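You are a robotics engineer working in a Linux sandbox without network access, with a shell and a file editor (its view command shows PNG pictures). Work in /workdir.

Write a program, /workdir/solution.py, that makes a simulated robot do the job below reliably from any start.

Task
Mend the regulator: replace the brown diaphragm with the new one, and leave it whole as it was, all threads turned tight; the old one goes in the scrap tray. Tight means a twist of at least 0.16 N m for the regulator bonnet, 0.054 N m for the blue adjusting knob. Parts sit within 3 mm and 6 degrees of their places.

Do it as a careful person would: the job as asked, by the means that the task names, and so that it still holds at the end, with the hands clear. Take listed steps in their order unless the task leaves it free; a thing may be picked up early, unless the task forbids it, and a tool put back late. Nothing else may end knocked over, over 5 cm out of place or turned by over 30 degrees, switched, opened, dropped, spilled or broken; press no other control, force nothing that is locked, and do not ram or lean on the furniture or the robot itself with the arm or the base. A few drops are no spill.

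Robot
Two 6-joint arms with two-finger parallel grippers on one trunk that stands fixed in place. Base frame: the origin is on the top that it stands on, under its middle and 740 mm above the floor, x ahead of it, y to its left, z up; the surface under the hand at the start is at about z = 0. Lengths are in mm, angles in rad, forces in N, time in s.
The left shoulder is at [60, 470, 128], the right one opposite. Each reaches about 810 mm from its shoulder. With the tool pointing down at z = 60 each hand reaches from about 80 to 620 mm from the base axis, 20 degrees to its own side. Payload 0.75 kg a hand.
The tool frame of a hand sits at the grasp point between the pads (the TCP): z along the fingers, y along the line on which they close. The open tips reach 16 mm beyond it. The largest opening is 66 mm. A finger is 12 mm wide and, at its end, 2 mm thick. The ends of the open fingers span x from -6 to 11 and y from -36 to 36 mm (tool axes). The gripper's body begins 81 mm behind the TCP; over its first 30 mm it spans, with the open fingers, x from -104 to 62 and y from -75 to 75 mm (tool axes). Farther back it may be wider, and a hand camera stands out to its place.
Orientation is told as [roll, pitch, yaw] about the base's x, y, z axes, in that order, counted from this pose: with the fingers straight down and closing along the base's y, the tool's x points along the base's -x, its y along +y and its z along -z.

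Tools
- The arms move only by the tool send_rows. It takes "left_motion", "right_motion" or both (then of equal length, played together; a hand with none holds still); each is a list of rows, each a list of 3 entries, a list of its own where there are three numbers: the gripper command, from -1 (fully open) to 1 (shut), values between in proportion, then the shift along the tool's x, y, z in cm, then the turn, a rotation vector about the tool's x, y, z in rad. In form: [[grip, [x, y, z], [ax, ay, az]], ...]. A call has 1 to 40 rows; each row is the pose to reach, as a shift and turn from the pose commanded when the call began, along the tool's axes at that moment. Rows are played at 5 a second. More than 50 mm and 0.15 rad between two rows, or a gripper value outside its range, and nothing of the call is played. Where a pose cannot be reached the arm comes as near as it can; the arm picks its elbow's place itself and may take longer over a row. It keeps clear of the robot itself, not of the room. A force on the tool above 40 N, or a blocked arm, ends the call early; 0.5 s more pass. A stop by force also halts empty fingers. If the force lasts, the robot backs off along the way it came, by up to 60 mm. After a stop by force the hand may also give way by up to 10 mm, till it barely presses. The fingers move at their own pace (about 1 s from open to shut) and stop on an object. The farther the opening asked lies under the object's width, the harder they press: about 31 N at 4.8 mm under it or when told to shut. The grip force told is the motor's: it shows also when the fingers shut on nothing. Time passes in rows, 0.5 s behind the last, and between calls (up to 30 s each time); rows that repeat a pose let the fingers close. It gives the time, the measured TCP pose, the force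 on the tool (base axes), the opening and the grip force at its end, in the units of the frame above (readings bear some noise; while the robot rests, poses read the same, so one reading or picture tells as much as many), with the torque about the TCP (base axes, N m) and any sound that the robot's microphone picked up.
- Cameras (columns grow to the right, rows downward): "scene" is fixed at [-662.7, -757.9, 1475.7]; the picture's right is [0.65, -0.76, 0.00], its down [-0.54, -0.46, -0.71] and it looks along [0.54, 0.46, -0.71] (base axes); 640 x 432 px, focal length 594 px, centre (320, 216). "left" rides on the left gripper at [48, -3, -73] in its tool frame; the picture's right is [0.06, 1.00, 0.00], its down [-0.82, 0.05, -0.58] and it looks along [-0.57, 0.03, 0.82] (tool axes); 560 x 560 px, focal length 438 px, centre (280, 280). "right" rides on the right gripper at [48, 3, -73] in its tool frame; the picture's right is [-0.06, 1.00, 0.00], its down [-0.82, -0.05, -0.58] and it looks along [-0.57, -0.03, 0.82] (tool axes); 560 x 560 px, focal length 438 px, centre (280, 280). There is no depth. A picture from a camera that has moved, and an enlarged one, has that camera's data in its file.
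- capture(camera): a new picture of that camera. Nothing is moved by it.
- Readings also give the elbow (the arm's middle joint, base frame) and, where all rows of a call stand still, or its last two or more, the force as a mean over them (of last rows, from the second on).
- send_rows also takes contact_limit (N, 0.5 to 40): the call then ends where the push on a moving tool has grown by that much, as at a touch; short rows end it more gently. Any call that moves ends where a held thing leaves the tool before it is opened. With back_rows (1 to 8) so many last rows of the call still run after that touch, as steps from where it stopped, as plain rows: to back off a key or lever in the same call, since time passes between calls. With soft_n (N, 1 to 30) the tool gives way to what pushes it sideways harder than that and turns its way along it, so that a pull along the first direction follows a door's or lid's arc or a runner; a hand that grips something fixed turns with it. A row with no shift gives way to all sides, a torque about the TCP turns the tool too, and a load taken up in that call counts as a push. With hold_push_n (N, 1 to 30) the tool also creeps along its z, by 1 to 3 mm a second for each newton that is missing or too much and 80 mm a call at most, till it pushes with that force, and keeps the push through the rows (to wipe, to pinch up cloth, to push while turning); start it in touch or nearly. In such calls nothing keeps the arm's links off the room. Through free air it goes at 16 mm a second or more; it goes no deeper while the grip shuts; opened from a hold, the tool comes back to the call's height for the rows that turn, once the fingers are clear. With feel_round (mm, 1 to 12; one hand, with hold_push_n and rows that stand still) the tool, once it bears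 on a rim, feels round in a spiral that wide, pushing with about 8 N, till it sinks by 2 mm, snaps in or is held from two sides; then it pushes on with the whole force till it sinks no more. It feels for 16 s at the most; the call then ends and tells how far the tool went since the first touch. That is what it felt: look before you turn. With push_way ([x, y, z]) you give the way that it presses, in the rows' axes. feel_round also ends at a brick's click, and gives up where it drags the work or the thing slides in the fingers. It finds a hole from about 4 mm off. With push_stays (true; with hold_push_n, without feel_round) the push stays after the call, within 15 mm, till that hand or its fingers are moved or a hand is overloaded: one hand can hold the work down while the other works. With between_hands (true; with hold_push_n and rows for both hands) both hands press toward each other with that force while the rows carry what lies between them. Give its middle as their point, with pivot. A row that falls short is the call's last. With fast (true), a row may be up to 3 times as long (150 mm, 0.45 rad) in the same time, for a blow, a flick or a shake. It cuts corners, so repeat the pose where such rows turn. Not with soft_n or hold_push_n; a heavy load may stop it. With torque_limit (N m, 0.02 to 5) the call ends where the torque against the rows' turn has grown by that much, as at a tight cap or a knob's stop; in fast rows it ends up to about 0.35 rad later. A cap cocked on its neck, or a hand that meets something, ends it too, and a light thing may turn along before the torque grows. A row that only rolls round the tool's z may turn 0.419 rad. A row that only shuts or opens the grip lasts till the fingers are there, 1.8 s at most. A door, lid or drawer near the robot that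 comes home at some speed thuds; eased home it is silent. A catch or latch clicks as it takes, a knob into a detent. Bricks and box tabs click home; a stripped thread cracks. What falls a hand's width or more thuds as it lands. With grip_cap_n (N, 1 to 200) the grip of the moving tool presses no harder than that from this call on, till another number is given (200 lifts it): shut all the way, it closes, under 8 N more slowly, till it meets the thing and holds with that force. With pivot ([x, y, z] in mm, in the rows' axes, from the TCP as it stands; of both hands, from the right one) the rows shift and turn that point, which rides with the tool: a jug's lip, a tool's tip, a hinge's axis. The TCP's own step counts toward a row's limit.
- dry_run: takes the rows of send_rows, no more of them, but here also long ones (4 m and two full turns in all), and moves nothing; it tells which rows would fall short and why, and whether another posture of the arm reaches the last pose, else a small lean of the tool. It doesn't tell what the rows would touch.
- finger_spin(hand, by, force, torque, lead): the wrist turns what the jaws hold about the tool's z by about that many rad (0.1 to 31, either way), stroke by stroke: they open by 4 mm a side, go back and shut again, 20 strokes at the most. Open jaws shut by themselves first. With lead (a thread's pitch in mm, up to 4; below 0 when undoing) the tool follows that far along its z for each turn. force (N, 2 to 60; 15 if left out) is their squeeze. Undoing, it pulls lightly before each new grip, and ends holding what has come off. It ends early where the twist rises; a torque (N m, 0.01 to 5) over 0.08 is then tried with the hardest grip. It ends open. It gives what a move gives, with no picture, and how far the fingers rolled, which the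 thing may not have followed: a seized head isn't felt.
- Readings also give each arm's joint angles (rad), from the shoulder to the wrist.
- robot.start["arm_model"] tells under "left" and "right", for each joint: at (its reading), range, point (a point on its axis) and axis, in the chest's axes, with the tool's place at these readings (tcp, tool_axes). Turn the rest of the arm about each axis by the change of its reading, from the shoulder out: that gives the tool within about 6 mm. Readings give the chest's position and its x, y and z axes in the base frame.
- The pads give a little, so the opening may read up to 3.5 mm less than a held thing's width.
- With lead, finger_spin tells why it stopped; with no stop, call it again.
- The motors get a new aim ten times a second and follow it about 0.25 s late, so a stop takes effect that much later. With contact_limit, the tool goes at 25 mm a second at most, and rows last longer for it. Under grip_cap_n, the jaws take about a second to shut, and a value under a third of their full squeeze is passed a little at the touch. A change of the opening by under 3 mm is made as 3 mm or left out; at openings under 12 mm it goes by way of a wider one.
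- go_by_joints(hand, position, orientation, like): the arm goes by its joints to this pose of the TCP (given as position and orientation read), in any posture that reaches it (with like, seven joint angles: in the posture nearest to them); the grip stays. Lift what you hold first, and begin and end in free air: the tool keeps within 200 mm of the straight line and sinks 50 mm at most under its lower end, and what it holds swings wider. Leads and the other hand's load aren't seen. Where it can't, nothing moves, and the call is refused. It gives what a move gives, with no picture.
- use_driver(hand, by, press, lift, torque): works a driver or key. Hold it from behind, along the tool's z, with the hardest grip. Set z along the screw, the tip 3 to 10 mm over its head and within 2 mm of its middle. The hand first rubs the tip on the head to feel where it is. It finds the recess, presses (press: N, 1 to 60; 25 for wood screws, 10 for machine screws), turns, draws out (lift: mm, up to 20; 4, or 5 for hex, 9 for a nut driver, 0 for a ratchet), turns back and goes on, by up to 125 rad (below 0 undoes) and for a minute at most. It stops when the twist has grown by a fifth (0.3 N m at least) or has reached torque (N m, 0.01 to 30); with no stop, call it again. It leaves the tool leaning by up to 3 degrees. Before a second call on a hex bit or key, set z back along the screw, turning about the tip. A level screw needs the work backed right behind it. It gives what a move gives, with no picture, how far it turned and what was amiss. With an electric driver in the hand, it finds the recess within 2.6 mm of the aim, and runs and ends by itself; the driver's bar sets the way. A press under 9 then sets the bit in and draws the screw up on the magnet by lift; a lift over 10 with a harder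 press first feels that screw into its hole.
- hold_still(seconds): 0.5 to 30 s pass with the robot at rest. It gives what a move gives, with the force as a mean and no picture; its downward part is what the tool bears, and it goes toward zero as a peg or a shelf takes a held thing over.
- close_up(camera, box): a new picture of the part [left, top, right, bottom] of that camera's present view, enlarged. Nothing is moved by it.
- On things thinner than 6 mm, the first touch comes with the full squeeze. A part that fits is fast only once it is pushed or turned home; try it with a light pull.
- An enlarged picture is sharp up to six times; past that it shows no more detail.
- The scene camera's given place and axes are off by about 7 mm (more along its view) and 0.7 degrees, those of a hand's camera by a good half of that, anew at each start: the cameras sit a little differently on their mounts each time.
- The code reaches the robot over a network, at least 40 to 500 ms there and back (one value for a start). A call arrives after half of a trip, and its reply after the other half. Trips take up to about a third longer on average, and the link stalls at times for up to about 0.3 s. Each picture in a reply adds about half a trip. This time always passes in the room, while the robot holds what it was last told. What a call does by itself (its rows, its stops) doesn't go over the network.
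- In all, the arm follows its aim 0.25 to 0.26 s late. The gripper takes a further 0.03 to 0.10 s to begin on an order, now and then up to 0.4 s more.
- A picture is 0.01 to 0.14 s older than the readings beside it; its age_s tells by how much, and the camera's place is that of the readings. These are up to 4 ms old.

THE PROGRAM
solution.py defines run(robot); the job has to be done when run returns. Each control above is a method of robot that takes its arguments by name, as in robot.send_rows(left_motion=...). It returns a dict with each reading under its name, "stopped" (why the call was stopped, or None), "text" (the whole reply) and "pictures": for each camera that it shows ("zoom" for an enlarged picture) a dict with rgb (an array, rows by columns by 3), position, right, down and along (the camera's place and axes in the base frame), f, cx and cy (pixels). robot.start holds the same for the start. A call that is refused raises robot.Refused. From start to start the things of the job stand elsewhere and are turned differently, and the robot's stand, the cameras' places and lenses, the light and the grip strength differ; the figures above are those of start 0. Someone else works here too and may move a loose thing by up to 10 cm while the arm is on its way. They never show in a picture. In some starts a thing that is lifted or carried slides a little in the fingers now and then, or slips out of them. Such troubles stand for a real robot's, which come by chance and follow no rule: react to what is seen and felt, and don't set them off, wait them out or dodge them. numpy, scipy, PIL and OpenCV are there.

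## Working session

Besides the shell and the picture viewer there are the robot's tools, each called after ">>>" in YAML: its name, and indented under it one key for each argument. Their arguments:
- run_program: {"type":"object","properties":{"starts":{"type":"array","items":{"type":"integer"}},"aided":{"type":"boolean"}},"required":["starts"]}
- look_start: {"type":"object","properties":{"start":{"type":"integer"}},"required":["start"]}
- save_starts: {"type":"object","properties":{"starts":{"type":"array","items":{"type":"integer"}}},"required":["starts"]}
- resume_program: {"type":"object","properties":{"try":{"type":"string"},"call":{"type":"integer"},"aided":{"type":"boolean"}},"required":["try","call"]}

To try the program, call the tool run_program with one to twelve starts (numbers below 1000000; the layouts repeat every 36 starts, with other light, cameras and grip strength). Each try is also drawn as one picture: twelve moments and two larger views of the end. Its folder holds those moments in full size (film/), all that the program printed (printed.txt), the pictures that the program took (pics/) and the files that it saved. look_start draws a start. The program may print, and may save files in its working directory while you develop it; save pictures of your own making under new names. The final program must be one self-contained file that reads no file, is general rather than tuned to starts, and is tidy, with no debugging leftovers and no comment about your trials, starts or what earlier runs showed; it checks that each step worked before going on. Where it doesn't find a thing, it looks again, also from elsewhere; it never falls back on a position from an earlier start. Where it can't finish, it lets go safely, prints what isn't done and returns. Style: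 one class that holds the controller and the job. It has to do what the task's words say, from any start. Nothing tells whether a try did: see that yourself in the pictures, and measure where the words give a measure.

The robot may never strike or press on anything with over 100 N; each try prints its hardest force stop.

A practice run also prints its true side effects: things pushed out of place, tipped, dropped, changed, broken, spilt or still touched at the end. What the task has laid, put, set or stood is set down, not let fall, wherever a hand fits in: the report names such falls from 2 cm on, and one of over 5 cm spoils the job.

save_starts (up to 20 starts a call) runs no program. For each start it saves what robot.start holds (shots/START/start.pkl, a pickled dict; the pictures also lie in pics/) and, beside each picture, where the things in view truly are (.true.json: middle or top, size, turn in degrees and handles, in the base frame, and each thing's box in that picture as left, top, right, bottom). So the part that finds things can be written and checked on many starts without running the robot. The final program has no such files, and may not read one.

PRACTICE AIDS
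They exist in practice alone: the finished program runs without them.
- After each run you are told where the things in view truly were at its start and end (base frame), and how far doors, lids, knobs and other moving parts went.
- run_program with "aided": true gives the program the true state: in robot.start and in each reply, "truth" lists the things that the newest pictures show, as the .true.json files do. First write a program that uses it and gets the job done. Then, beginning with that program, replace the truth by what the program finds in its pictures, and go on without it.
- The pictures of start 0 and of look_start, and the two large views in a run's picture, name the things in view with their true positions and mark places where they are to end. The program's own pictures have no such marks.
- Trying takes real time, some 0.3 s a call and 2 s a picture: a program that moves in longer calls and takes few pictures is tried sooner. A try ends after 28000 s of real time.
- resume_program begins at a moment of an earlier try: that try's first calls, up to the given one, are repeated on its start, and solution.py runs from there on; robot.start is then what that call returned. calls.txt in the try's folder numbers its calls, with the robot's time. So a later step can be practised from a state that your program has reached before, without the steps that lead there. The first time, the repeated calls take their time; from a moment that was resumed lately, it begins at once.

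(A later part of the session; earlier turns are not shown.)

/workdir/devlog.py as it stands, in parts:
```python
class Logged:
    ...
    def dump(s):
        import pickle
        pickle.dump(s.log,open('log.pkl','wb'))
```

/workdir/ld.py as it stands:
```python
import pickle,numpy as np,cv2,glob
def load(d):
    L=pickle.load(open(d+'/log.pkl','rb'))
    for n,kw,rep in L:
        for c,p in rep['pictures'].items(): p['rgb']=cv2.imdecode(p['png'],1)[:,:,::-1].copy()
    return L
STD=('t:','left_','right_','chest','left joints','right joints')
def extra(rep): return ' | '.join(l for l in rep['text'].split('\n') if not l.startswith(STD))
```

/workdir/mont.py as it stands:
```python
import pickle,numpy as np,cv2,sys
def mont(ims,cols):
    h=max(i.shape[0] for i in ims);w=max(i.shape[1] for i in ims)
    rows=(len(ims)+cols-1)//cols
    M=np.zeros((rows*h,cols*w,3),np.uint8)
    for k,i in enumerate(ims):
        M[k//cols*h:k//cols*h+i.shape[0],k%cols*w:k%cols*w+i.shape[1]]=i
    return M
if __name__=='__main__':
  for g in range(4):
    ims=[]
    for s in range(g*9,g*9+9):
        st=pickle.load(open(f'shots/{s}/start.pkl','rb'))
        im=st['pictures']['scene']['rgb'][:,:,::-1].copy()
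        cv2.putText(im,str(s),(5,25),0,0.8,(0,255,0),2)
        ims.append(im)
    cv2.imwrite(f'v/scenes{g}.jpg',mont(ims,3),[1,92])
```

View /workdir/v/a.jpg

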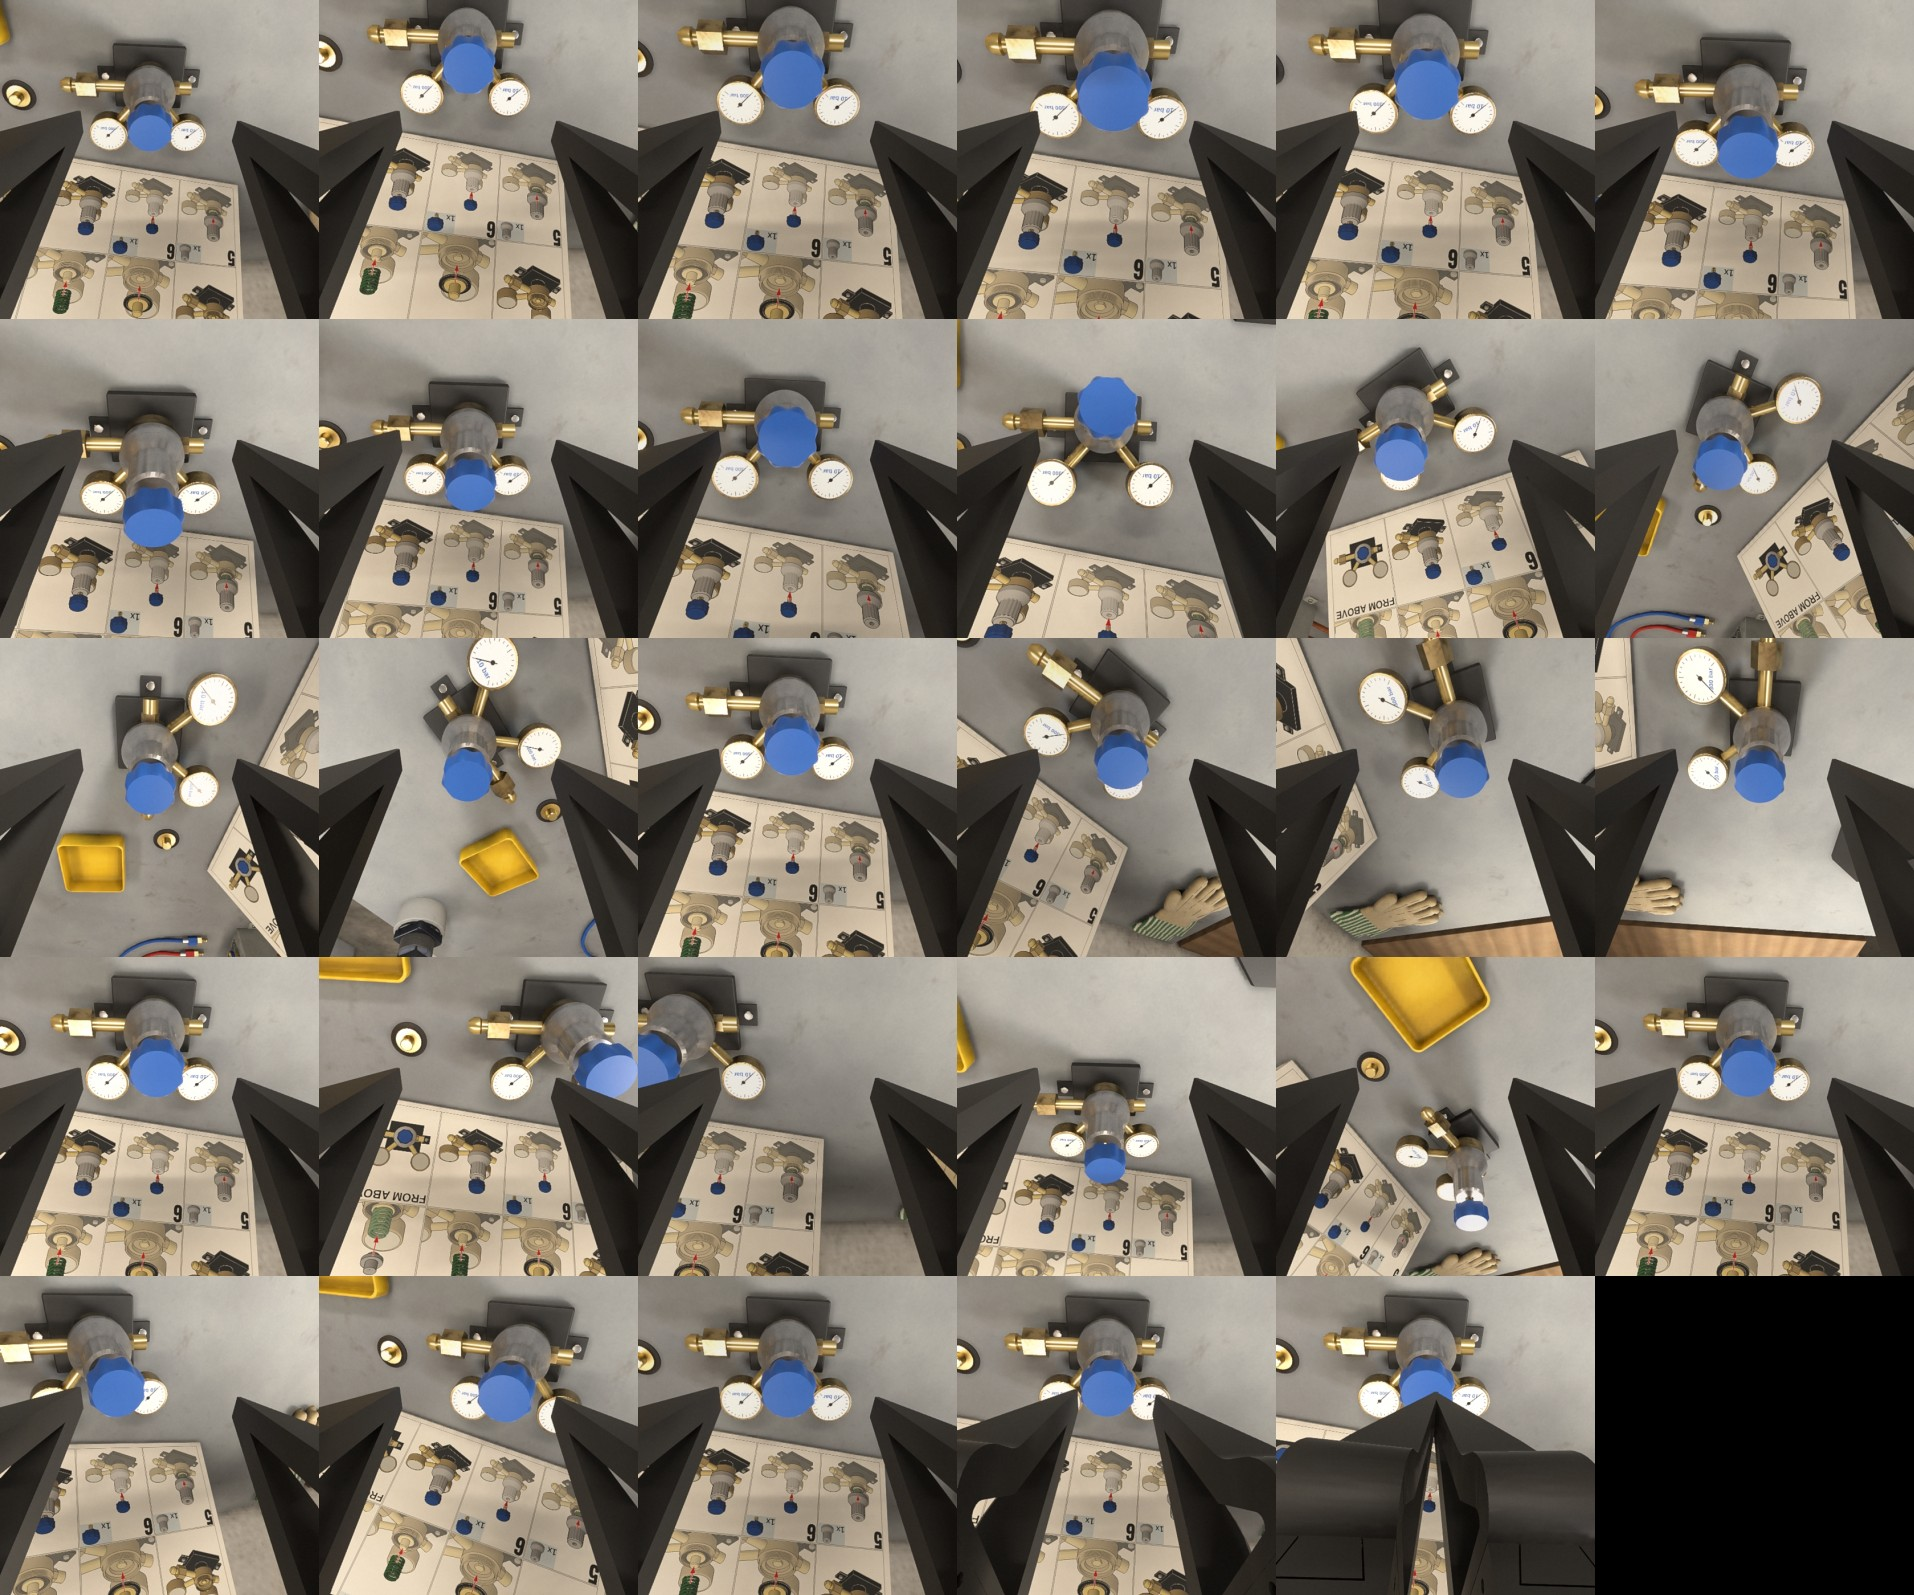

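```bash
cd /workdir; python3 -c "
from ld import *
from mont import mont
L=load('runs/005_start8')
P=[r['pictures']['left'] for n,k,r in L if n=='capture']
z=lambda i,x,y:cv2.resize(P[i]['rgb'][y:y+300,x:x+300,::-1],None,fx=3,fy=3,interpolation=cv2.INTER_CUBIC)
cv2.imwrite('v/a.jpg',mont([z(5,100,40),z(12,160,40)],2),[1,90])
"
```

```text
(no output)
```

View /workdir/v/a.jpg

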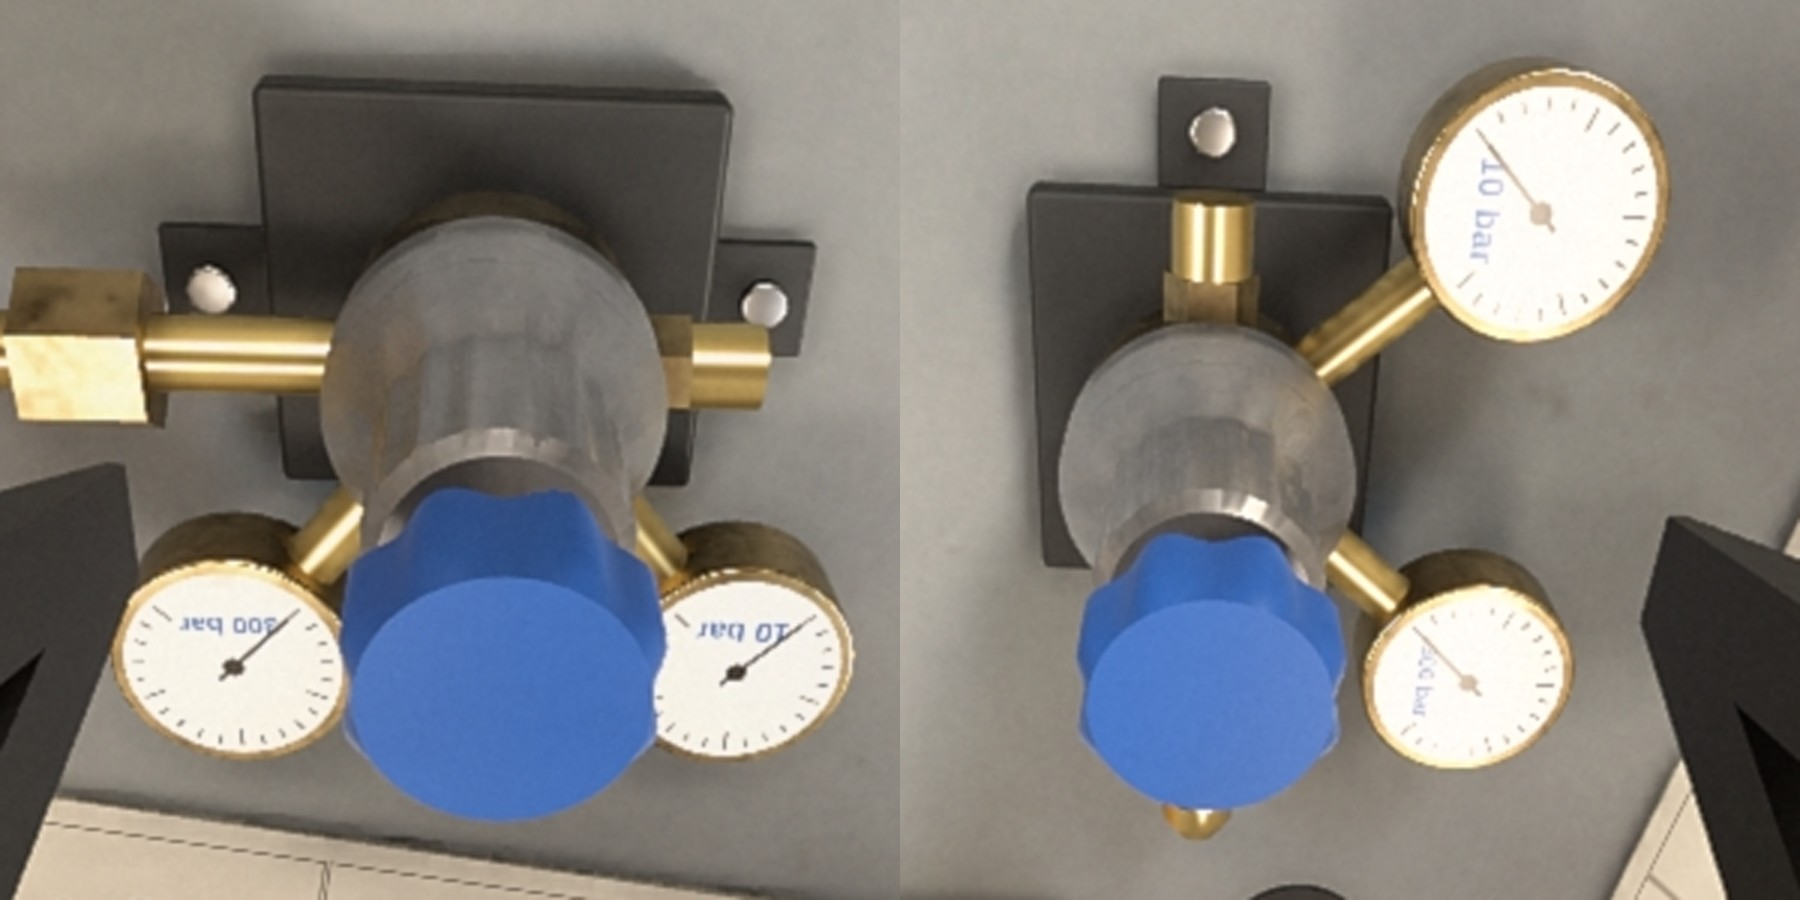

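```bash
cd /workdir; cat > ba0.py <<'E'
from ld import *
from scipy.optimize import least_squares
from scipy.spatial.transform import Rotation as Rot
L=load('runs/005_start8')
P=[r['pictures']['left'] for n,k,r in L if n=='capture']
A={'gL':(233,667),'gR':(736,673),'bL':(211,288),'bR':(765,304),'k':(503,692),'pNLt':(256,90),'pNRt':(731,106),'pNLb':(260,76),'pFLt':(284,476),'pFRt':(688,484),'tL':(160,227),'tR':(817,245),'tR2':(800,354)}
B={'gL':(568,683),'gR':(640,215),'bR':(313,132),'k':(311,700),'pNRt':(130,195),'pFRt':(492,209),'pNLt':(145,564),'tR':(260,81),'tR2':(371,85)}
obs=[(5,{k:(v[0]/3+100,v[1]/3+40) for k,v in A.items()}),(12,{k:(v[0]/3+160,v[1]/3+40) for k,v in B.items()})]
def geo(g):
    gx,gy,gz,by,bz,px,py,pz,tx,ty,tz=g
    return {'gL':(gx,-gy,gz),'gR':(gx,gy,gz),'bL':(0,-by,bz),'bR':(0,by,bz),'k':(0,0,149),'pNLt':(-px,-py,pz),'pNRt':(-px,py,pz),'pNLb':(-px,-py,0),'pFLt':(px,-py,pz),'pFRt':(px,py,pz),'tL':(-tx,-ty,tz),'tR':(-tx,ty,tz),'tR2':(tx,ty,tz)}
def res(x):
    G=geo(x[:11]);r=[]
    for j,(i,o) in enumerate(obs):
        p=P[i];d=x[11+6*j:17+6*j]
        R=Rot.from_rotvec(d[3:]).as_matrix()@np.c_[p['right'],p['down'],p['along']];c=p['position']+d[:3]-[300,270,0]
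        for k,v in o.items():
            q=R.T@(np.array(G[k])-c); r+=list(q[:2]/q[2]*p['f']+280-v)
        r+=list(d[:3]/10)
    r+=[x[10]-3]
    return np.array(r)
s=least_squares(res,np.r_[60,45,50,58,5,45,45,12,12,70,3,np.zeros(12)])
print(s.x[:11].round(1));print(s.x[11:].reshape(2,6).round(3));print(s.fun.round(1))
E
python3 ba0.py
```

```text
[62.3 51.9 51.6 57.4  5.1 39.1 44.4 10.9 11.6 66.9  3.1]
[[-1.8210e+00 -5.2300e-01  5.5690e+00  3.1000e-02 -2.1000e-02 -1.9000e-02]
 [-3.7700e-01  9.2000e-01  1.1075e+01  5.7000e-02 -3.6000e-02 -1.0000e-02]]
[ 0.3  0.1  0.2 -0.  -0.   0.2 -0.  -0.2 -0.1  0.1 -0.4 -0.6  0.  -0.3
  0.8  0.3  0.6  0.3 -0.3  0.2 -0.4 -0.4 -0.2  0.1 -0.4  0.3 -0.2 -0.1
  0.6 -0.1 -0.   0.  -0.1  0.3  0.  -0.   0.2  0.5 -0.8 -0.6  0.   0.3
  0.8  0.3 -0.3 -0.5  0.2 -0.   0.1  1.1  0.1]
```

```bash
cd /workdir; cat > trk.py <<'E'
from ld import *
from scipy.optimize import least_squares
from scipy.ndimage import map_coordinates
from scipy.spatial.transform import Rotation as Rot
R0=np.diag([-1.,1,-1])
def rpy(o): return Rot.from_euler('xyz',o).as_matrix()@R0
def ortho(M):
    u,s,v=np.linalg.svd(M);return u@v
def camR(p): return ortho(np.c_[p['right'],p['down'],p['along']])
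def proj(X,c,R,p):
    q=(X-c)@R; return q[...,:2]/q[...,2:]*p['f']+[p['cx']-.5,p['cy']-.5]
G0=dict(gx=62.1,gy=52.1,gz=52,gr=21.5,px=40,py=45,pz=12,pb=2,tx=12,ty=68,tz=3,kr=19.5)
def model(G,c,knob=True):
    """points, tangents, outward dirs, kind"""
    P=[];T=[];K=[];O=[]
    a=np.linspace(0,2*np.pi,48,endpoint=False);e=np.c_[np.cos(a),np.sin(a),0*a];t=np.c_[-np.sin(a),np.cos(a),0*a]
    for s in(-1,1):
        P.append(e*G['gr']+[G['gx'],s*G['gy'],G['gz']]);T.append(t);O.append(e);K+=[0]*48
    def edge(mid,along,out,half,ztop,bev,kind,n):
        mid=np.array(mid,float);along=np.array(along,float);out=np.array(out,float)
        facing=(c0-mid)@out>0
        q=mid-out*bev+[0,0,bev if facing else ztop-bev]
        v=q-c;nrm=np.cross(v,along);nrm/=np.linalg.norm(nrm)
        if nrm@out<0:nrm=-nrm
        u=np.linspace(-half,half,n)[:,None]
        P.append(q+nrm*bev+u*along);T.append(np.tile(along,(n,1)));O.append(np.tile(out,(n,1)));K.extend([kind]*n)
    c0=c
    for s in(-1,1):
        edge([s*G['px'],0,0],[0,1,0],[s,0,0],39,G['pz'],G['pb'],1,24)
        for r in(-1,1):
            edge([r*26,s*G['py'],0],[1,0,0],[0,s,0],9,G['pz'],G['pb'],1,7)
            edge([r*G['tx'],s*58,0],[0,1,0],[r,0,0],7,G['tz'],0,2,6)
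        edge([0,s*G['ty'],0],[1,0,0],[0,s,0],9,G['tz'],0,2,7)
    if knob:
        P.append(e*G['kr']+[0,0,149]);T.append(t);O.append(e);K+=[3]*48
    return np.vstack(P),np.vstack(T),np.vstack(O),np.array(K)
CYL=[(0,0,31,12,70),(0,0,26,70,80),(0,0,21,80,116),(0,0,22,128,148.5),(62,52,25.5,32,51),(62,-52,25.5,32,51)]
def hidden(P,c,K):
    h=np.zeros(len(P),bool)
    for x,y,r,z0,z1 in CYL:
        for z in np.linspace(z0,z1,8):
            t=(z-c[2])/(P[:,2]-c[2]);q=c+(P-c)*t[:,None]
            h|=(t<1)&(np.hypot(q[:,0]-x,q[:,1]-y)<r)&~((K==3))
    for z in(33,40,47):
        t=(z-c[2])/(P[:,2]-c[2]);q=c+(P-c)*t[:,None]
        h|=(t<1)&(np.abs(q[:,0])<np.where(q[:,1]<-60,15,9))&(q[:,1]>-112)&(q[:,1]<52)
        for s in(-1,1): h|=(t<1)&(np.abs(q[:,0]*.643-s*q[:,1]*.766)<7)&(q[:,0]>0)&(q[:,0]<62)
    return h
def fingermask(p):
    m=np.zeros((560,560),np.uint8)
    cv2.fillPoly(m,[np.array([[0,235],[160,170],[165,250],[40,560],[0,560]]),np.array([[560,250],[400,185],[390,260],[500,560],[560,560]])],1)
    return m>0
def measure(p,c,R,G,reach,knob=True):
    P,T,O,K=model(G,c,knob)
    u=proj(P,c,R,p);t=proj(P+T*.1,c,R,p)-u;t/=np.linalg.norm(t,axis=1)[:,None];n=np.c_[t[:,1],-t[:,0]]
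    n*=np.sign(((proj(P+O*.1,c,R,p)-u)*n).sum(1))[:,None]
    ok=~hidden(P,c,K)&(u>4).all(1)&(u<555).all(1)
    ui=np.clip(u,0,559).astype(int);ok&=~fingermask(p)[ui[:,1],ui[:,0]]
    if 'ch' not in p:
        im=p['rgb'].astype(np.float32)
        p['ch']=[im[...,2]/255,-np.log(im.mean(2)+20),(im[...,2]-im[...,0])/(im.sum(2)+30)+np.log(im[...,2]+20)*.5]
    s=np.arange(-reach-1,reach+1.01,.5);S=np.zeros((len(P),len(s)))
    for k,ch in((0,0),(1,1),(2,1),(3,2)):
        i=K==k
        for w in(-1,0,1):
            q=u[i,None]+n[i,None]*s[None,:,None]+t[i,None]*w
            S[i]+=map_coordinates(p['ch'][ch],[q[...,1],q[...,0]],order=1,mode='nearest')/3
    g=(S[:,:-2]-S[:,2:]);s=s[1:-1]
    j=np.clip(g.argmax(1),1,len(s)-2);r=np.arange(len(P));a,b,d=g[r,j-1],g[r,j],g[r,j+1]
    off=s[j]+.5*np.clip((a-d)/(2*(a-2*b+d)-1e-9),-1,1)
    ok&=(b>np.where(K==3,.03,.08))&(np.abs(off)<reach)
    return ok,u+n*off[:,None],n,K
def fit(p,c,R,G,reaches,knob=True):
    for reach in reaches:
        ok,m,n,K=measure(p,c,R,G,reach,knob);P=model(G,c,knob)[0]
        def res(x):
            return np.r_[((proj(P[ok],c+x[:3],Rot.from_rotvec(x[3:]/200).as_matrix()@R,p)-m[ok])*n[ok]).sum(1),x/20]
        s=least_squares(res,np.zeros(6),loss='cauchy',f_scale=max(.4,reach/5))
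        c=c+s.x[:3];R=Rot.from_rotvec(s.x[3:]/200).as_matrix()@R
    r=s.fun[:-6]
    return c,R,int((np.abs(r)<.7).sum()),int(ok.sum()),np.median(np.abs(r))
def draw(p,c,R,G,knob=True,z=2):
    im=cv2.resize(p['rgb'][:,:,::-1],None,fx=z,fy=z,interpolation=cv2.INTER_CUBIC)
    P,T,O,K=model(G,c,knob);u=(proj(P,c,R,p)+.5)*z-.5;h=hidden(P,c,K)
    for q in u[~h]: cv2.circle(im,(int(round(q[0])),int(round(q[1]))),1,(0,0,255),-1)
    return im
E
cat > ba1.py <<'E'
from trk import *
from mont import mont
import pickle
np.set_printoptions(suppress=True,precision=2,linewidth=200)
out={}
for run,reg in(('005_start8',[300,270,0]),('005_start1',[250,70,0]),('005_start4',[300,120,0])):
    L=load('runs/'+run);V=[]
    for i,(n,k,r) in enumerate(L):
        if n!='capture' or L[i-1][2]['left_finger_gap']<60: continue
        p=r['pictures']['left'];c0=p['position']-reg;Rn=camR(p)
        best=None
        # coarse: rotate so that the gauges match
        for rx in np.arange(-.09,.091,.03):
            for ry in np.arange(-.09,.091,.03):
                R=Rn@Rot.from_rotvec([rx,ry,0]).as_matrix()
                try: f=fit(p,c0,R,G0,[12,6])
                except Exception as e: continue
                if best is None or f[2]>best[2]: best=f
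        f=fit(p,best[0],best[1],G0,[4,3,2])
        print(run,i,f[2:],f[0]-c0,np.degrees(Rot.from_matrix(f[1]@Rn.T).as_rotvec()),flush=True)
        V.append(dict(i=i,c=f[0],R=f[1],n=f[2]))
    out[run]=V
pickle.dump(out,open('ba1.pkl','wb'))
E
time python3 ba1.py
```

```text
005_start8 2 (128, 174, np.float64(0.3093507256823588)) [-1.4  -1.96  5.47] [ 1.81 -1.29 -0.6 ]
005_start8 4 (96, 154, np.float64(0.406738866704282)) [-1.78 -1.17  4.34] [ 1.98 -1.09 -0.64]
005_start8 6 (92, 149, np.float64(0.40862864418526323)) [ 0.42 -0.18  5.35] [ 1.91 -0.56 -0.96]
005_start8 8 (74, 119, np.float64(0.3446673547484575)) [-0.94  0.24  5.48] [ 1.83 -0.65 -1.24]
005_start8 10 (87, 132, np.float64(0.38935401025605526)) [-1.95 -1.48  4.99] [ 2.13 -1.06 -1.01]
005_start8 12 (111, 151, np.float64(0.3572822955130223)) [-2.54 -1.32  5.32] [ 1.97 -1.3  -1.14]
005_start8 14 (117, 160, np.float64(0.3851263903055291)) [ 0.55 -0.96  8.7 ] [ 1.78 -0.5  -1.29]
005_start8 16 (117, 168, np.float64(0.367392657980074)) [-2.37 -1.65  5.91] [ 1.78 -1.43 -0.99]
005_start8 18 (113, 185, np.float64(0.36019677746570156)) [-1.14 -1.49  4.64] [ 2.19 -1.01 -0.93]
005_start8 20 (112, 162, np.float64(0.3637172080154507)) [-7.65 -2.93  5.2 ] [ 2.34 -2.2  -0.78]
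005_start8 22 (133, 163, np.float64(0.3744605142230899)) [ 0.64 -0.52  8.42] [ 2.86 -0.83 -0.88]
005_start8 24 (111, 161, np.float64(0.2250616180921695)) [-0.57 -0.34  8.71] [ 3.39 -1.68 -0.81]
005_start8 26 (116, 185, np.float64(0.3612546582063477)) [-0.03 -0.98  9.78] [ 3.5  -2.08 -0.75]
005_start8 28 (111, 147, np.float64(0.29771872984818126)) [ 4.18  1.92 12.72] [ 2.59 -2.16 -0.77]
005_start8 30 (114, 167, np.float64(0.3684674936146806)) [-2.3  -0.68  4.97] [ 1.85 -1.26 -0.92]
005_start8 32 (93, 130, np.float64(0.3415815185125617)) [-6.89 -7.49  3.62] [ 2.01 -2.22 -0.65]
005_start8 34 (102, 148, np.float64(0.31135163616614386)) [ 2.89 -4.83  2.87] [ 0.98 -1.06 -0.53]
005_start8 36 (96, 157, np.float64(0.4943076350755804)) [ 2.32 -6.54  2.39] [ 1.19 -1.64 -0.45]
005_start8 38 (112, 157, np.float64(0.3054465885475121)) [-2.46 -2.15  4.92] [ 2.07 -1.3  -0.9 ]
005_start8 40 (98, 115, np.float64(0.3513818667514028)) [ 2.25 -1.24  5.57] [ 1.21 -0.65 -0.53]
005_start8 42 (68, 101, np.float64(0.34226890250654707)) [ 15.51 -10.81  11.73] [ 4.52  2.72 -0.52]
005_start8 44 (117, 188, np.float64(0.4684032542349901)) [-2.18 -3.81  6.69] [ 1.5  -1.68 -0.61]
005_start8 46 (107, 151, np.float64(0.24528323170830263)) [-7.74 -4.83  4.56] [ 0.01 -2.74 -0.68]
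005_start8 48 (114, 159, np.float64(0.3563267102137035)) [-2.3  -1.69  5.15] [ 1.99 -1.28 -0.89]
005_start8 50 (90, 111, np.float64(0.30539391026335583)) [-1.82 -5.71  4.88] [ 1.97 -1.44 -0.74]
005_start8 52 (94, 141, np.float64(0.31998381833886447)) [-3.11  0.13  4.02] [ 2.48 -0.97 -0.65]
005_start8 54 (114, 157, np.float64(0.34707814640466983)) [-2.33 -0.25  5.09] [ 1.77 -1.26 -0.98]
005_start1 2 (115, 187, np.float64(0.4192200377747768)) [17.98  1.96  3.49] [ 0.91  2.49 -2.69]
005_start1 4 (83, 164, np.float64(0.6746407211011762)) [ 4.86  1.51 -5.89] [ 1.07 -0.04 -2.72]
005_start1 6 (72, 115, np.float64(0.365823769987261)) [ 2.95  1.49 -5.57] [ 1.19 -0.3  -3.  ]
005_start1 8 (63, 99, np.float64(0.4291859492898371)) [ 3.66  2.53 -5.39] [ 1.04 -0.05 -3.01]
005_start1 10 (69, 133, np.float64(0.639676338523334)) [ 5.02  2.76 -5.29] [ 0.9   0.13 -2.98]
005_start1 12 (84, 141, np.float64(0.4669902639622033)) [-0.42  1.8  -3.01] [ 1.3  -0.76 -3.21]
005_start1 14 (125, 146, np.float64(0.33709908936274935)) [9.28 4.7  0.37] [ 0.61  1.35 -3.24]
005_start1 16 (111, 169, np.float64(0.49537916516480096)) [ 4.63  4.15 -4.41] [ 0.6  -0.1  -3.01]
005_start1 18 (116, 169, np.float64(0.3102165255287244)) [-0.37  0.1  -6.57] [ 0.68 -0.53 -2.8 ]
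005_start1 20 (111, 166, np.float64(0.39252954371855975)) [-6.89  0.56 -5.87] [-0.1  -1.42 -2.48]
005_start1 22 (103, 150, np.float64(0.3025522369262551)) [ 6.58  1.73 -2.52] [ 1.18  0.21 -3.11]
005_start1 24 (117, 171, np.float64(0.26226022288698686)) [ 4.06 -1.87 -4.  ] [ 1.55 -0.49 -2.98]
005_start1 26 (109, 172, np.float64(0.35166809265281096)) [ 2.34 -3.17 -3.98] [ 1.64 -0.77 -2.91]
005_start1 28 (107, 146, np.float64(0.3381329708080284)) [ 4.17 -2.07 -0.94] [ 1.27 -0.45 -2.95]
005_start1 30 (116, 177, np.float64(0.3485195254171448)) [12.92  2.53 -1.48] [ 0.89  1.65 -2.89]
005_start1 32 (87, 124, np.float64(0.33983372324856415)) [-2.64  0.1  -5.83] [ 1.24 -1.16 -2.62]
005_start1 34 (90, 130, np.float64(0.3114364912940045)) [-4.23  3.27 -5.86] [ 0.56 -1.37 -2.62]
005_start1 36 (86, 141, np.float64(0.44727080007552866)) [-3.97  9.83 -5.23] [-0.99 -1.22 -2.84]
005_start1 38 (112, 168, np.float64(0.39823694742463506)) [11.78  2.77 -1.72] [ 0.94  1.49 -2.94]
005_start1 40 (64, 90, np.float64(0.37524369355069626)) [  8.46 -11.1    4.6 ] [1.86 0.49 2.77]
005_start1 42 (67, 105, np.float64(0.43167927421962)) [28.78 -4.85  0.63] [ 2.52  4.67 -3.27]
005_start1 44 (103, 154, np.float64(0.37193821231310575)) [ 2.04 -0.71 -2.94] [ 1.42 -0.68 -2.37]
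005_start1 46 (107, 159, np.float64(0.3585229237131215)) [ 2.9  -0.97 -2.45] [ 1.43 -0.48 -2.38]
005_start1 48 (67, 83, np.float64(0.09730596464907663)) [  5.07  -3.41 -10.11] [ 1.7   0.22 -2.78]
005_start1 50 (40, 40, np.float64(0.052955002633956215)) [-1.87 -0.85 -8.86] [ 1.89 -0.37  1.85]
005_start1 52 (87, 143, np.float64(0.39416086733553424)) [ 2.68 -3.16 -4.33] [ 1.12 -0.58 -3.03]
005_start1 54 (70, 74, np.float64(0.07418985578196047)) [  4.81  -2.98 -10.39] [ 1.53  0.21 -2.91]
005_start4 2 (132, 187, np.float64(0.39696268480491825)) [16.95 -0.27 14.75] [-0.86  5.71 -0.06]
005_start4 4 (111, 183, np.float64(0.43173443168788217)) [3.32 0.44 4.64] [-1.16  2.76 -0.26]
005_start4 6 (101, 164, np.float64(0.42665791932374564)) [-0.72 -0.65  7.3 ] [-0.96  2.1   0.05]
005_start4 8 (80, 133, np.float64(0.37152521482246814)) [3.22 1.09 5.51] [-1.46  3.02  0.17]
005_start4 10 (96, 153, np.float64(0.40655296550822617)) [-1.27 -0.74  7.47] [-0.98  2.06 -0.04]
005_start4 12 (89, 160, np.float64(0.5785541445246658)) [-1.28  0.44  8.42] [-1.01  2.52 -0.16]
005_start4 14 (83, 125, np.float64(0.49967588977540445)) [ 3.16 -0.2   2.7 ] [-0.23  2.31 -0.56]
005_start4 16 (99, 161, np.float64(0.40938984757374974)) [4.28 0.49 6.15] [-1.16  3.17  0.31]
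005_start4 18 (109, 179, np.float64(0.46231869285059335)) [ 1.45 -0.65  4.95] [-1.33  2.07 -0.19]
005_start4 20 (112, 174, np.float64(0.364570455300116)) [-2.39  2.71  6.05] [-1.86  0.9  -0.31]
005_start4 22 (96, 145, np.float64(0.37928194693378575)) [ 0.12 -0.76  7.56] [-0.53  2.33  0.09]
005_start4 24 (115, 166, np.float64(0.3252130465437087)) [0.69 0.33 2.5 ] [-1.02  1.76 -0.09]
005_start4 26 (97, 172, np.float64(0.5123032580251301)) [0.11 0.1  1.83] [-1.02  1.45  0.1 ]
005_start4 28 (105, 152, np.float64(0.4751470065519726)) [2.23 5.47 4.13] [-2.11  1.31 -0.09]
005_start4 30 (105, 175, np.float64(0.45808640812120754)) [0.67 0.67 8.01] [-1.04  2.73 -0.38]
005_start4 32 (84, 132, np.float64(0.3280993083174036)) [-0.63 -2.71  8.04] [-0.92  2.41 -0.  ]
005_start4 34 (81, 140, np.float64(0.6045747339315148)) [5.98 2.33 2.14] [-2.12  3.    0.4 ]
005_start4 36 (86, 133, np.float64(0.41732212946929287)) [1.01 9.92 5.57] [-3.65  2.29 -0.94]
005_start4 38 (107, 174, np.float64(0.4921854128532316)) [0.74 0.49 7.92] [-0.99  2.74 -0.34]
005_start4 40 (87, 118, np.float64(0.3170424722393037)) [-2.23 -0.67  6.9 ] [-0.86  2.01 -0.27]
005_start4 42 (73, 88, np.float64(0.22935889112152702)) [ 5.84 -3.19  7.48] [-0.83  3.32 -0.17]
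005_start4 44 (116, 167, np.float64(0.38531552529778784)) [-2.76 -3.14  7.09] [-0.34  2.45  0.7 ]
005_start4 46 (93, 128, np.float64(0.37549545537328843)) [ 2.74 -7.76  2.76] [0.69 2.61 0.09]
005_start4 48 (87, 130, np.float64(0.32911368158161436)) [-4.04  1.8   7.16] [-1.38  1.55  0.  ]
005_start4 50 (79, 113, np.float64(0.4289893717175551)) [-0.98 -2.07  2.34] [-0.21  2.32 -0.19]
005_start4 52 (102, 150, np.float64(0.3298418532685665)) [ 3.51 -1.01  7.06] [-1.23  2.49  0.09]
005_start4 54 (94, 133, np.float64(0.2933619732691638)) [10.14 -9.48  5.06] [0.92 4.14 0.05]
real	1m15.322s
user	1m15.266s
sys	0m0.172s
```

```bash
cd /workdir; cat > ba2.py <<'E'
from trk import *
from mont import mont
import pickle
from scipy.sparse import lil_matrix
np.set_printoptions(suppress=True,precision=2,linewidth=200)
D=pickle.load(open('ba1.pkl','rb'))
V=[]
for run,reg in(('005_start8',[300,270,0]),('005_start1',[250,70,0]),('005_start4',[300,120,0])):
    L=load('runs/'+run)
    for v in D[run]:
        if v['n']>=85: v['p']=L[v['i']][2]['pictures']['left'];v['run']=run;v['reg']=reg;V.append(v)
G=dict(G0);keys=['gx','gy','gz','gr','px','py','pz','pb','tx','ty','tz','kr']
for it in range(4):
    M=[measure(v['p'],v['c'],v['R'],G,2.5) for v in V]
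    nb=len(keys)+4
    def res(x):
        g=dict(zip(keys,x));r=[]
        for j,(v,(ok,m,n,K)) in enumerate(zip(V,M)):
            d=x[nb+6*j:nb+6*j+6];P=model(g,v['c'])[0]
            r.append(((proj(P[ok],v['c']+d[:3],Rot.from_rotvec(d[3:]/200).as_matrix()@v['R'],v['p'])-m[ok])*n[ok]).sum(1)+x[len(keys)+np.minimum(K[ok],3)])
        return np.concatenate(r)
    S=lil_matrix((sum(m[0].sum() for m in M),nb+6*len(V)));S[:,:nb]=1;a=0
    for j,m in enumerate(M): S[a:a+m[0].sum(),nb+6*j:nb+6*j+6]=1;a+=m[0].sum()
    x=np.r_[[G[k] for k in keys],np.zeros(4),np.zeros(6*len(V))]
    from scipy.optimize._numdiff import approx_derivative
    for k in range(5):
        r=res(x);J=approx_derivative(res,x,method='2-point',abs_step=1e-4,sparsity=S).toarray();w=1/(1+(r/.4)**2)
        H=J.T@(J*w[:,None])+np.eye(len(x))*1e-3;x-=np.linalg.solve(H,J.T@(w*r))
    G=dict(zip(keys,x));print({k:round(float(v),2) for k,v in G.items()},x[len(keys):nb],np.median(np.abs(res(x))))
    for j,v in enumerate(V):
        d=x[nb+6*j:nb+6*j+6];v['c']=v['c']+d[:3];v['R']=Rot.from_rotvec(d[3:]/200).as_matrix()@v['R']
for v in V:
    print(v['run'],v['i'],v['c']-(v['p']['position']-v['reg']),np.degrees(Rot.from_matrix(v['R']@camR(v['p']).T).as_rotvec()))
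cv2.imwrite('v/a.jpg',mont([draw(V[i]['p'],V[i]['c'],V[i]['R'],G,z=3)[:1000,300:1300] for i in (4,11)],2),[1,90])
for v in V: del v['p']
pickle.dump((G,V),open('ba2.pkl','wb'))
E
time python3 ba2.py | head -32
```

```text
{'gx': 63.2, 'gy': 53.01, 'gz': 51.28, 'gr': 22.36, 'px': 40.61, 'py': 45.82, 'pz': 9.83, 'pb': -0.04, 'tx': 12.22, 'ty': 68.33, 'tz': 1.39, 'kr': 20.33} [ 0.23 -0.1   0.15 -1.01] 0.19852674435000406
{'gx': 63.32, 'gy': 53.15, 'gz': 51.31, 'gr': 22.43, 'px': 40.63, 'py': 45.84, 'pz': 9.83, 'pb': 0.14, 'tx': 12.12, 'ty': 68.36, 'tz': 1.27, 'kr': 20.68} [ 0.28  0.06  0.33 -1.32] 0.19298651846453113
{'gx': 63.4, 'gy': 53.21, 'gz': 51.35, 'gr': 22.49, 'px': 40.65, 'py': 45.87, 'pz': 9.73, 'pb': 0.23, 'tx': 12.1, 'ty': 68.42, 'tz': 1.13, 'kr': 21.06} [ 0.25  0.15  0.39 -1.5 ] 0.1858742080626964
{'gx': 63.55, 'gy': 53.36, 'gz': 51.52, 'gr': 22.59, 'px': 40.77, 'py': 46.01, 'pz': 9.62, 'pb': 0.25, 'tx': 12.14, 'ty': 68.61, 'tz': 1.01, 'kr': 21.44} [ 0.19  0.18  0.42 -1.36] 0.1868167708103864
005_start8 2 [-7.46 -1.66 11.63] [ 1.72 -1.86 -0.49]
005_start8 4 [-5.97 -2.93 11.74] [ 2.23 -1.56 -0.45]
005_start8 6 [-5.54 -0.45 11.2 ] [ 1.92 -1.43 -0.87]
005_start8 10 [-5.11 -0.75 11.14] [ 1.96 -1.41 -0.91]
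005_start8 12 [-7.57 -0.98  9.79] [ 1.86 -1.89 -1.01]
005_start8 14 [-10.17  -1.31   7.95] [ 1.77 -2.43 -1.15]
005_start8 16 [-9.04 -1.33 10.08] [ 1.68 -2.18 -0.89]
005_start8 18 [-4.21 -2.31 11.21] [ 2.33 -1.45 -0.76]
005_start8 20 [-5.36 -4.11 12.42] [ 2.53 -1.94 -0.77]
005_start8 22 [-4.83  2.01 14.26] [ 2.66 -1.47 -0.68]
005_start8 24 [-2.66  4.64 14.55] [ 2.91 -1.93 -0.63]
005_start8 26 [-0.44  4.86 15.5 ] [ 2.89 -2.12 -0.69]
005_start8 28 [ 1.93  2.74 17.53] [ 2.73 -2.71 -0.66]
005_start8 30 [-6.53 -1.33 11.02] [ 1.91 -1.68 -0.75]
005_start8 32 [-12.67 -10.5    8.15] [ 2.25 -3.05 -0.34]
005_start8 34 [-3.92 -7.79 11.13] [ 1.02 -2.18 -0.91]
005_start8 36 [-1.76 -9.04 11.62] [ 1.08 -2.32 -0.82]
005_start8 38 [-6.47 -1.4  10.89] [ 1.88 -1.68 -0.76]
005_start8 40 [-8.33 -4.61  9.94] [ 1.38 -2.2  -0.68]
005_start8 44 [-11.38  -3.14   8.5 ] [ 1.4  -2.7  -0.59]
005_start8 46 [-12.95 -16.28   4.41] [ 0.91 -3.47 -0.37]
005_start8 48 [-6.3  -2.09 11.02] [ 2.   -1.66 -0.67]
005_start8 50 [-6.47 -6.56 10.62] [ 1.96 -1.95 -0.67]
005_start8 52 [-7.15  2.53  9.72] [ 2.15 -1.39 -0.84]
005_start8 54 [-6.7 -1.4 10.9] [ 1.93 -1.7  -0.71]
005_start1 2 [12.3   3.19  9.85] [ 0.65  1.9  -2.71]
005_start1 14 [-3.9   5.62 -3.12] [ 0.42 -1.46 -3.26]
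005_start1 16 [-2.24  3.88 -0.98] [ 0.64 -0.98 -2.95]
real	0m20.494s
user	0m22.701s
sys	0m0.458s
```

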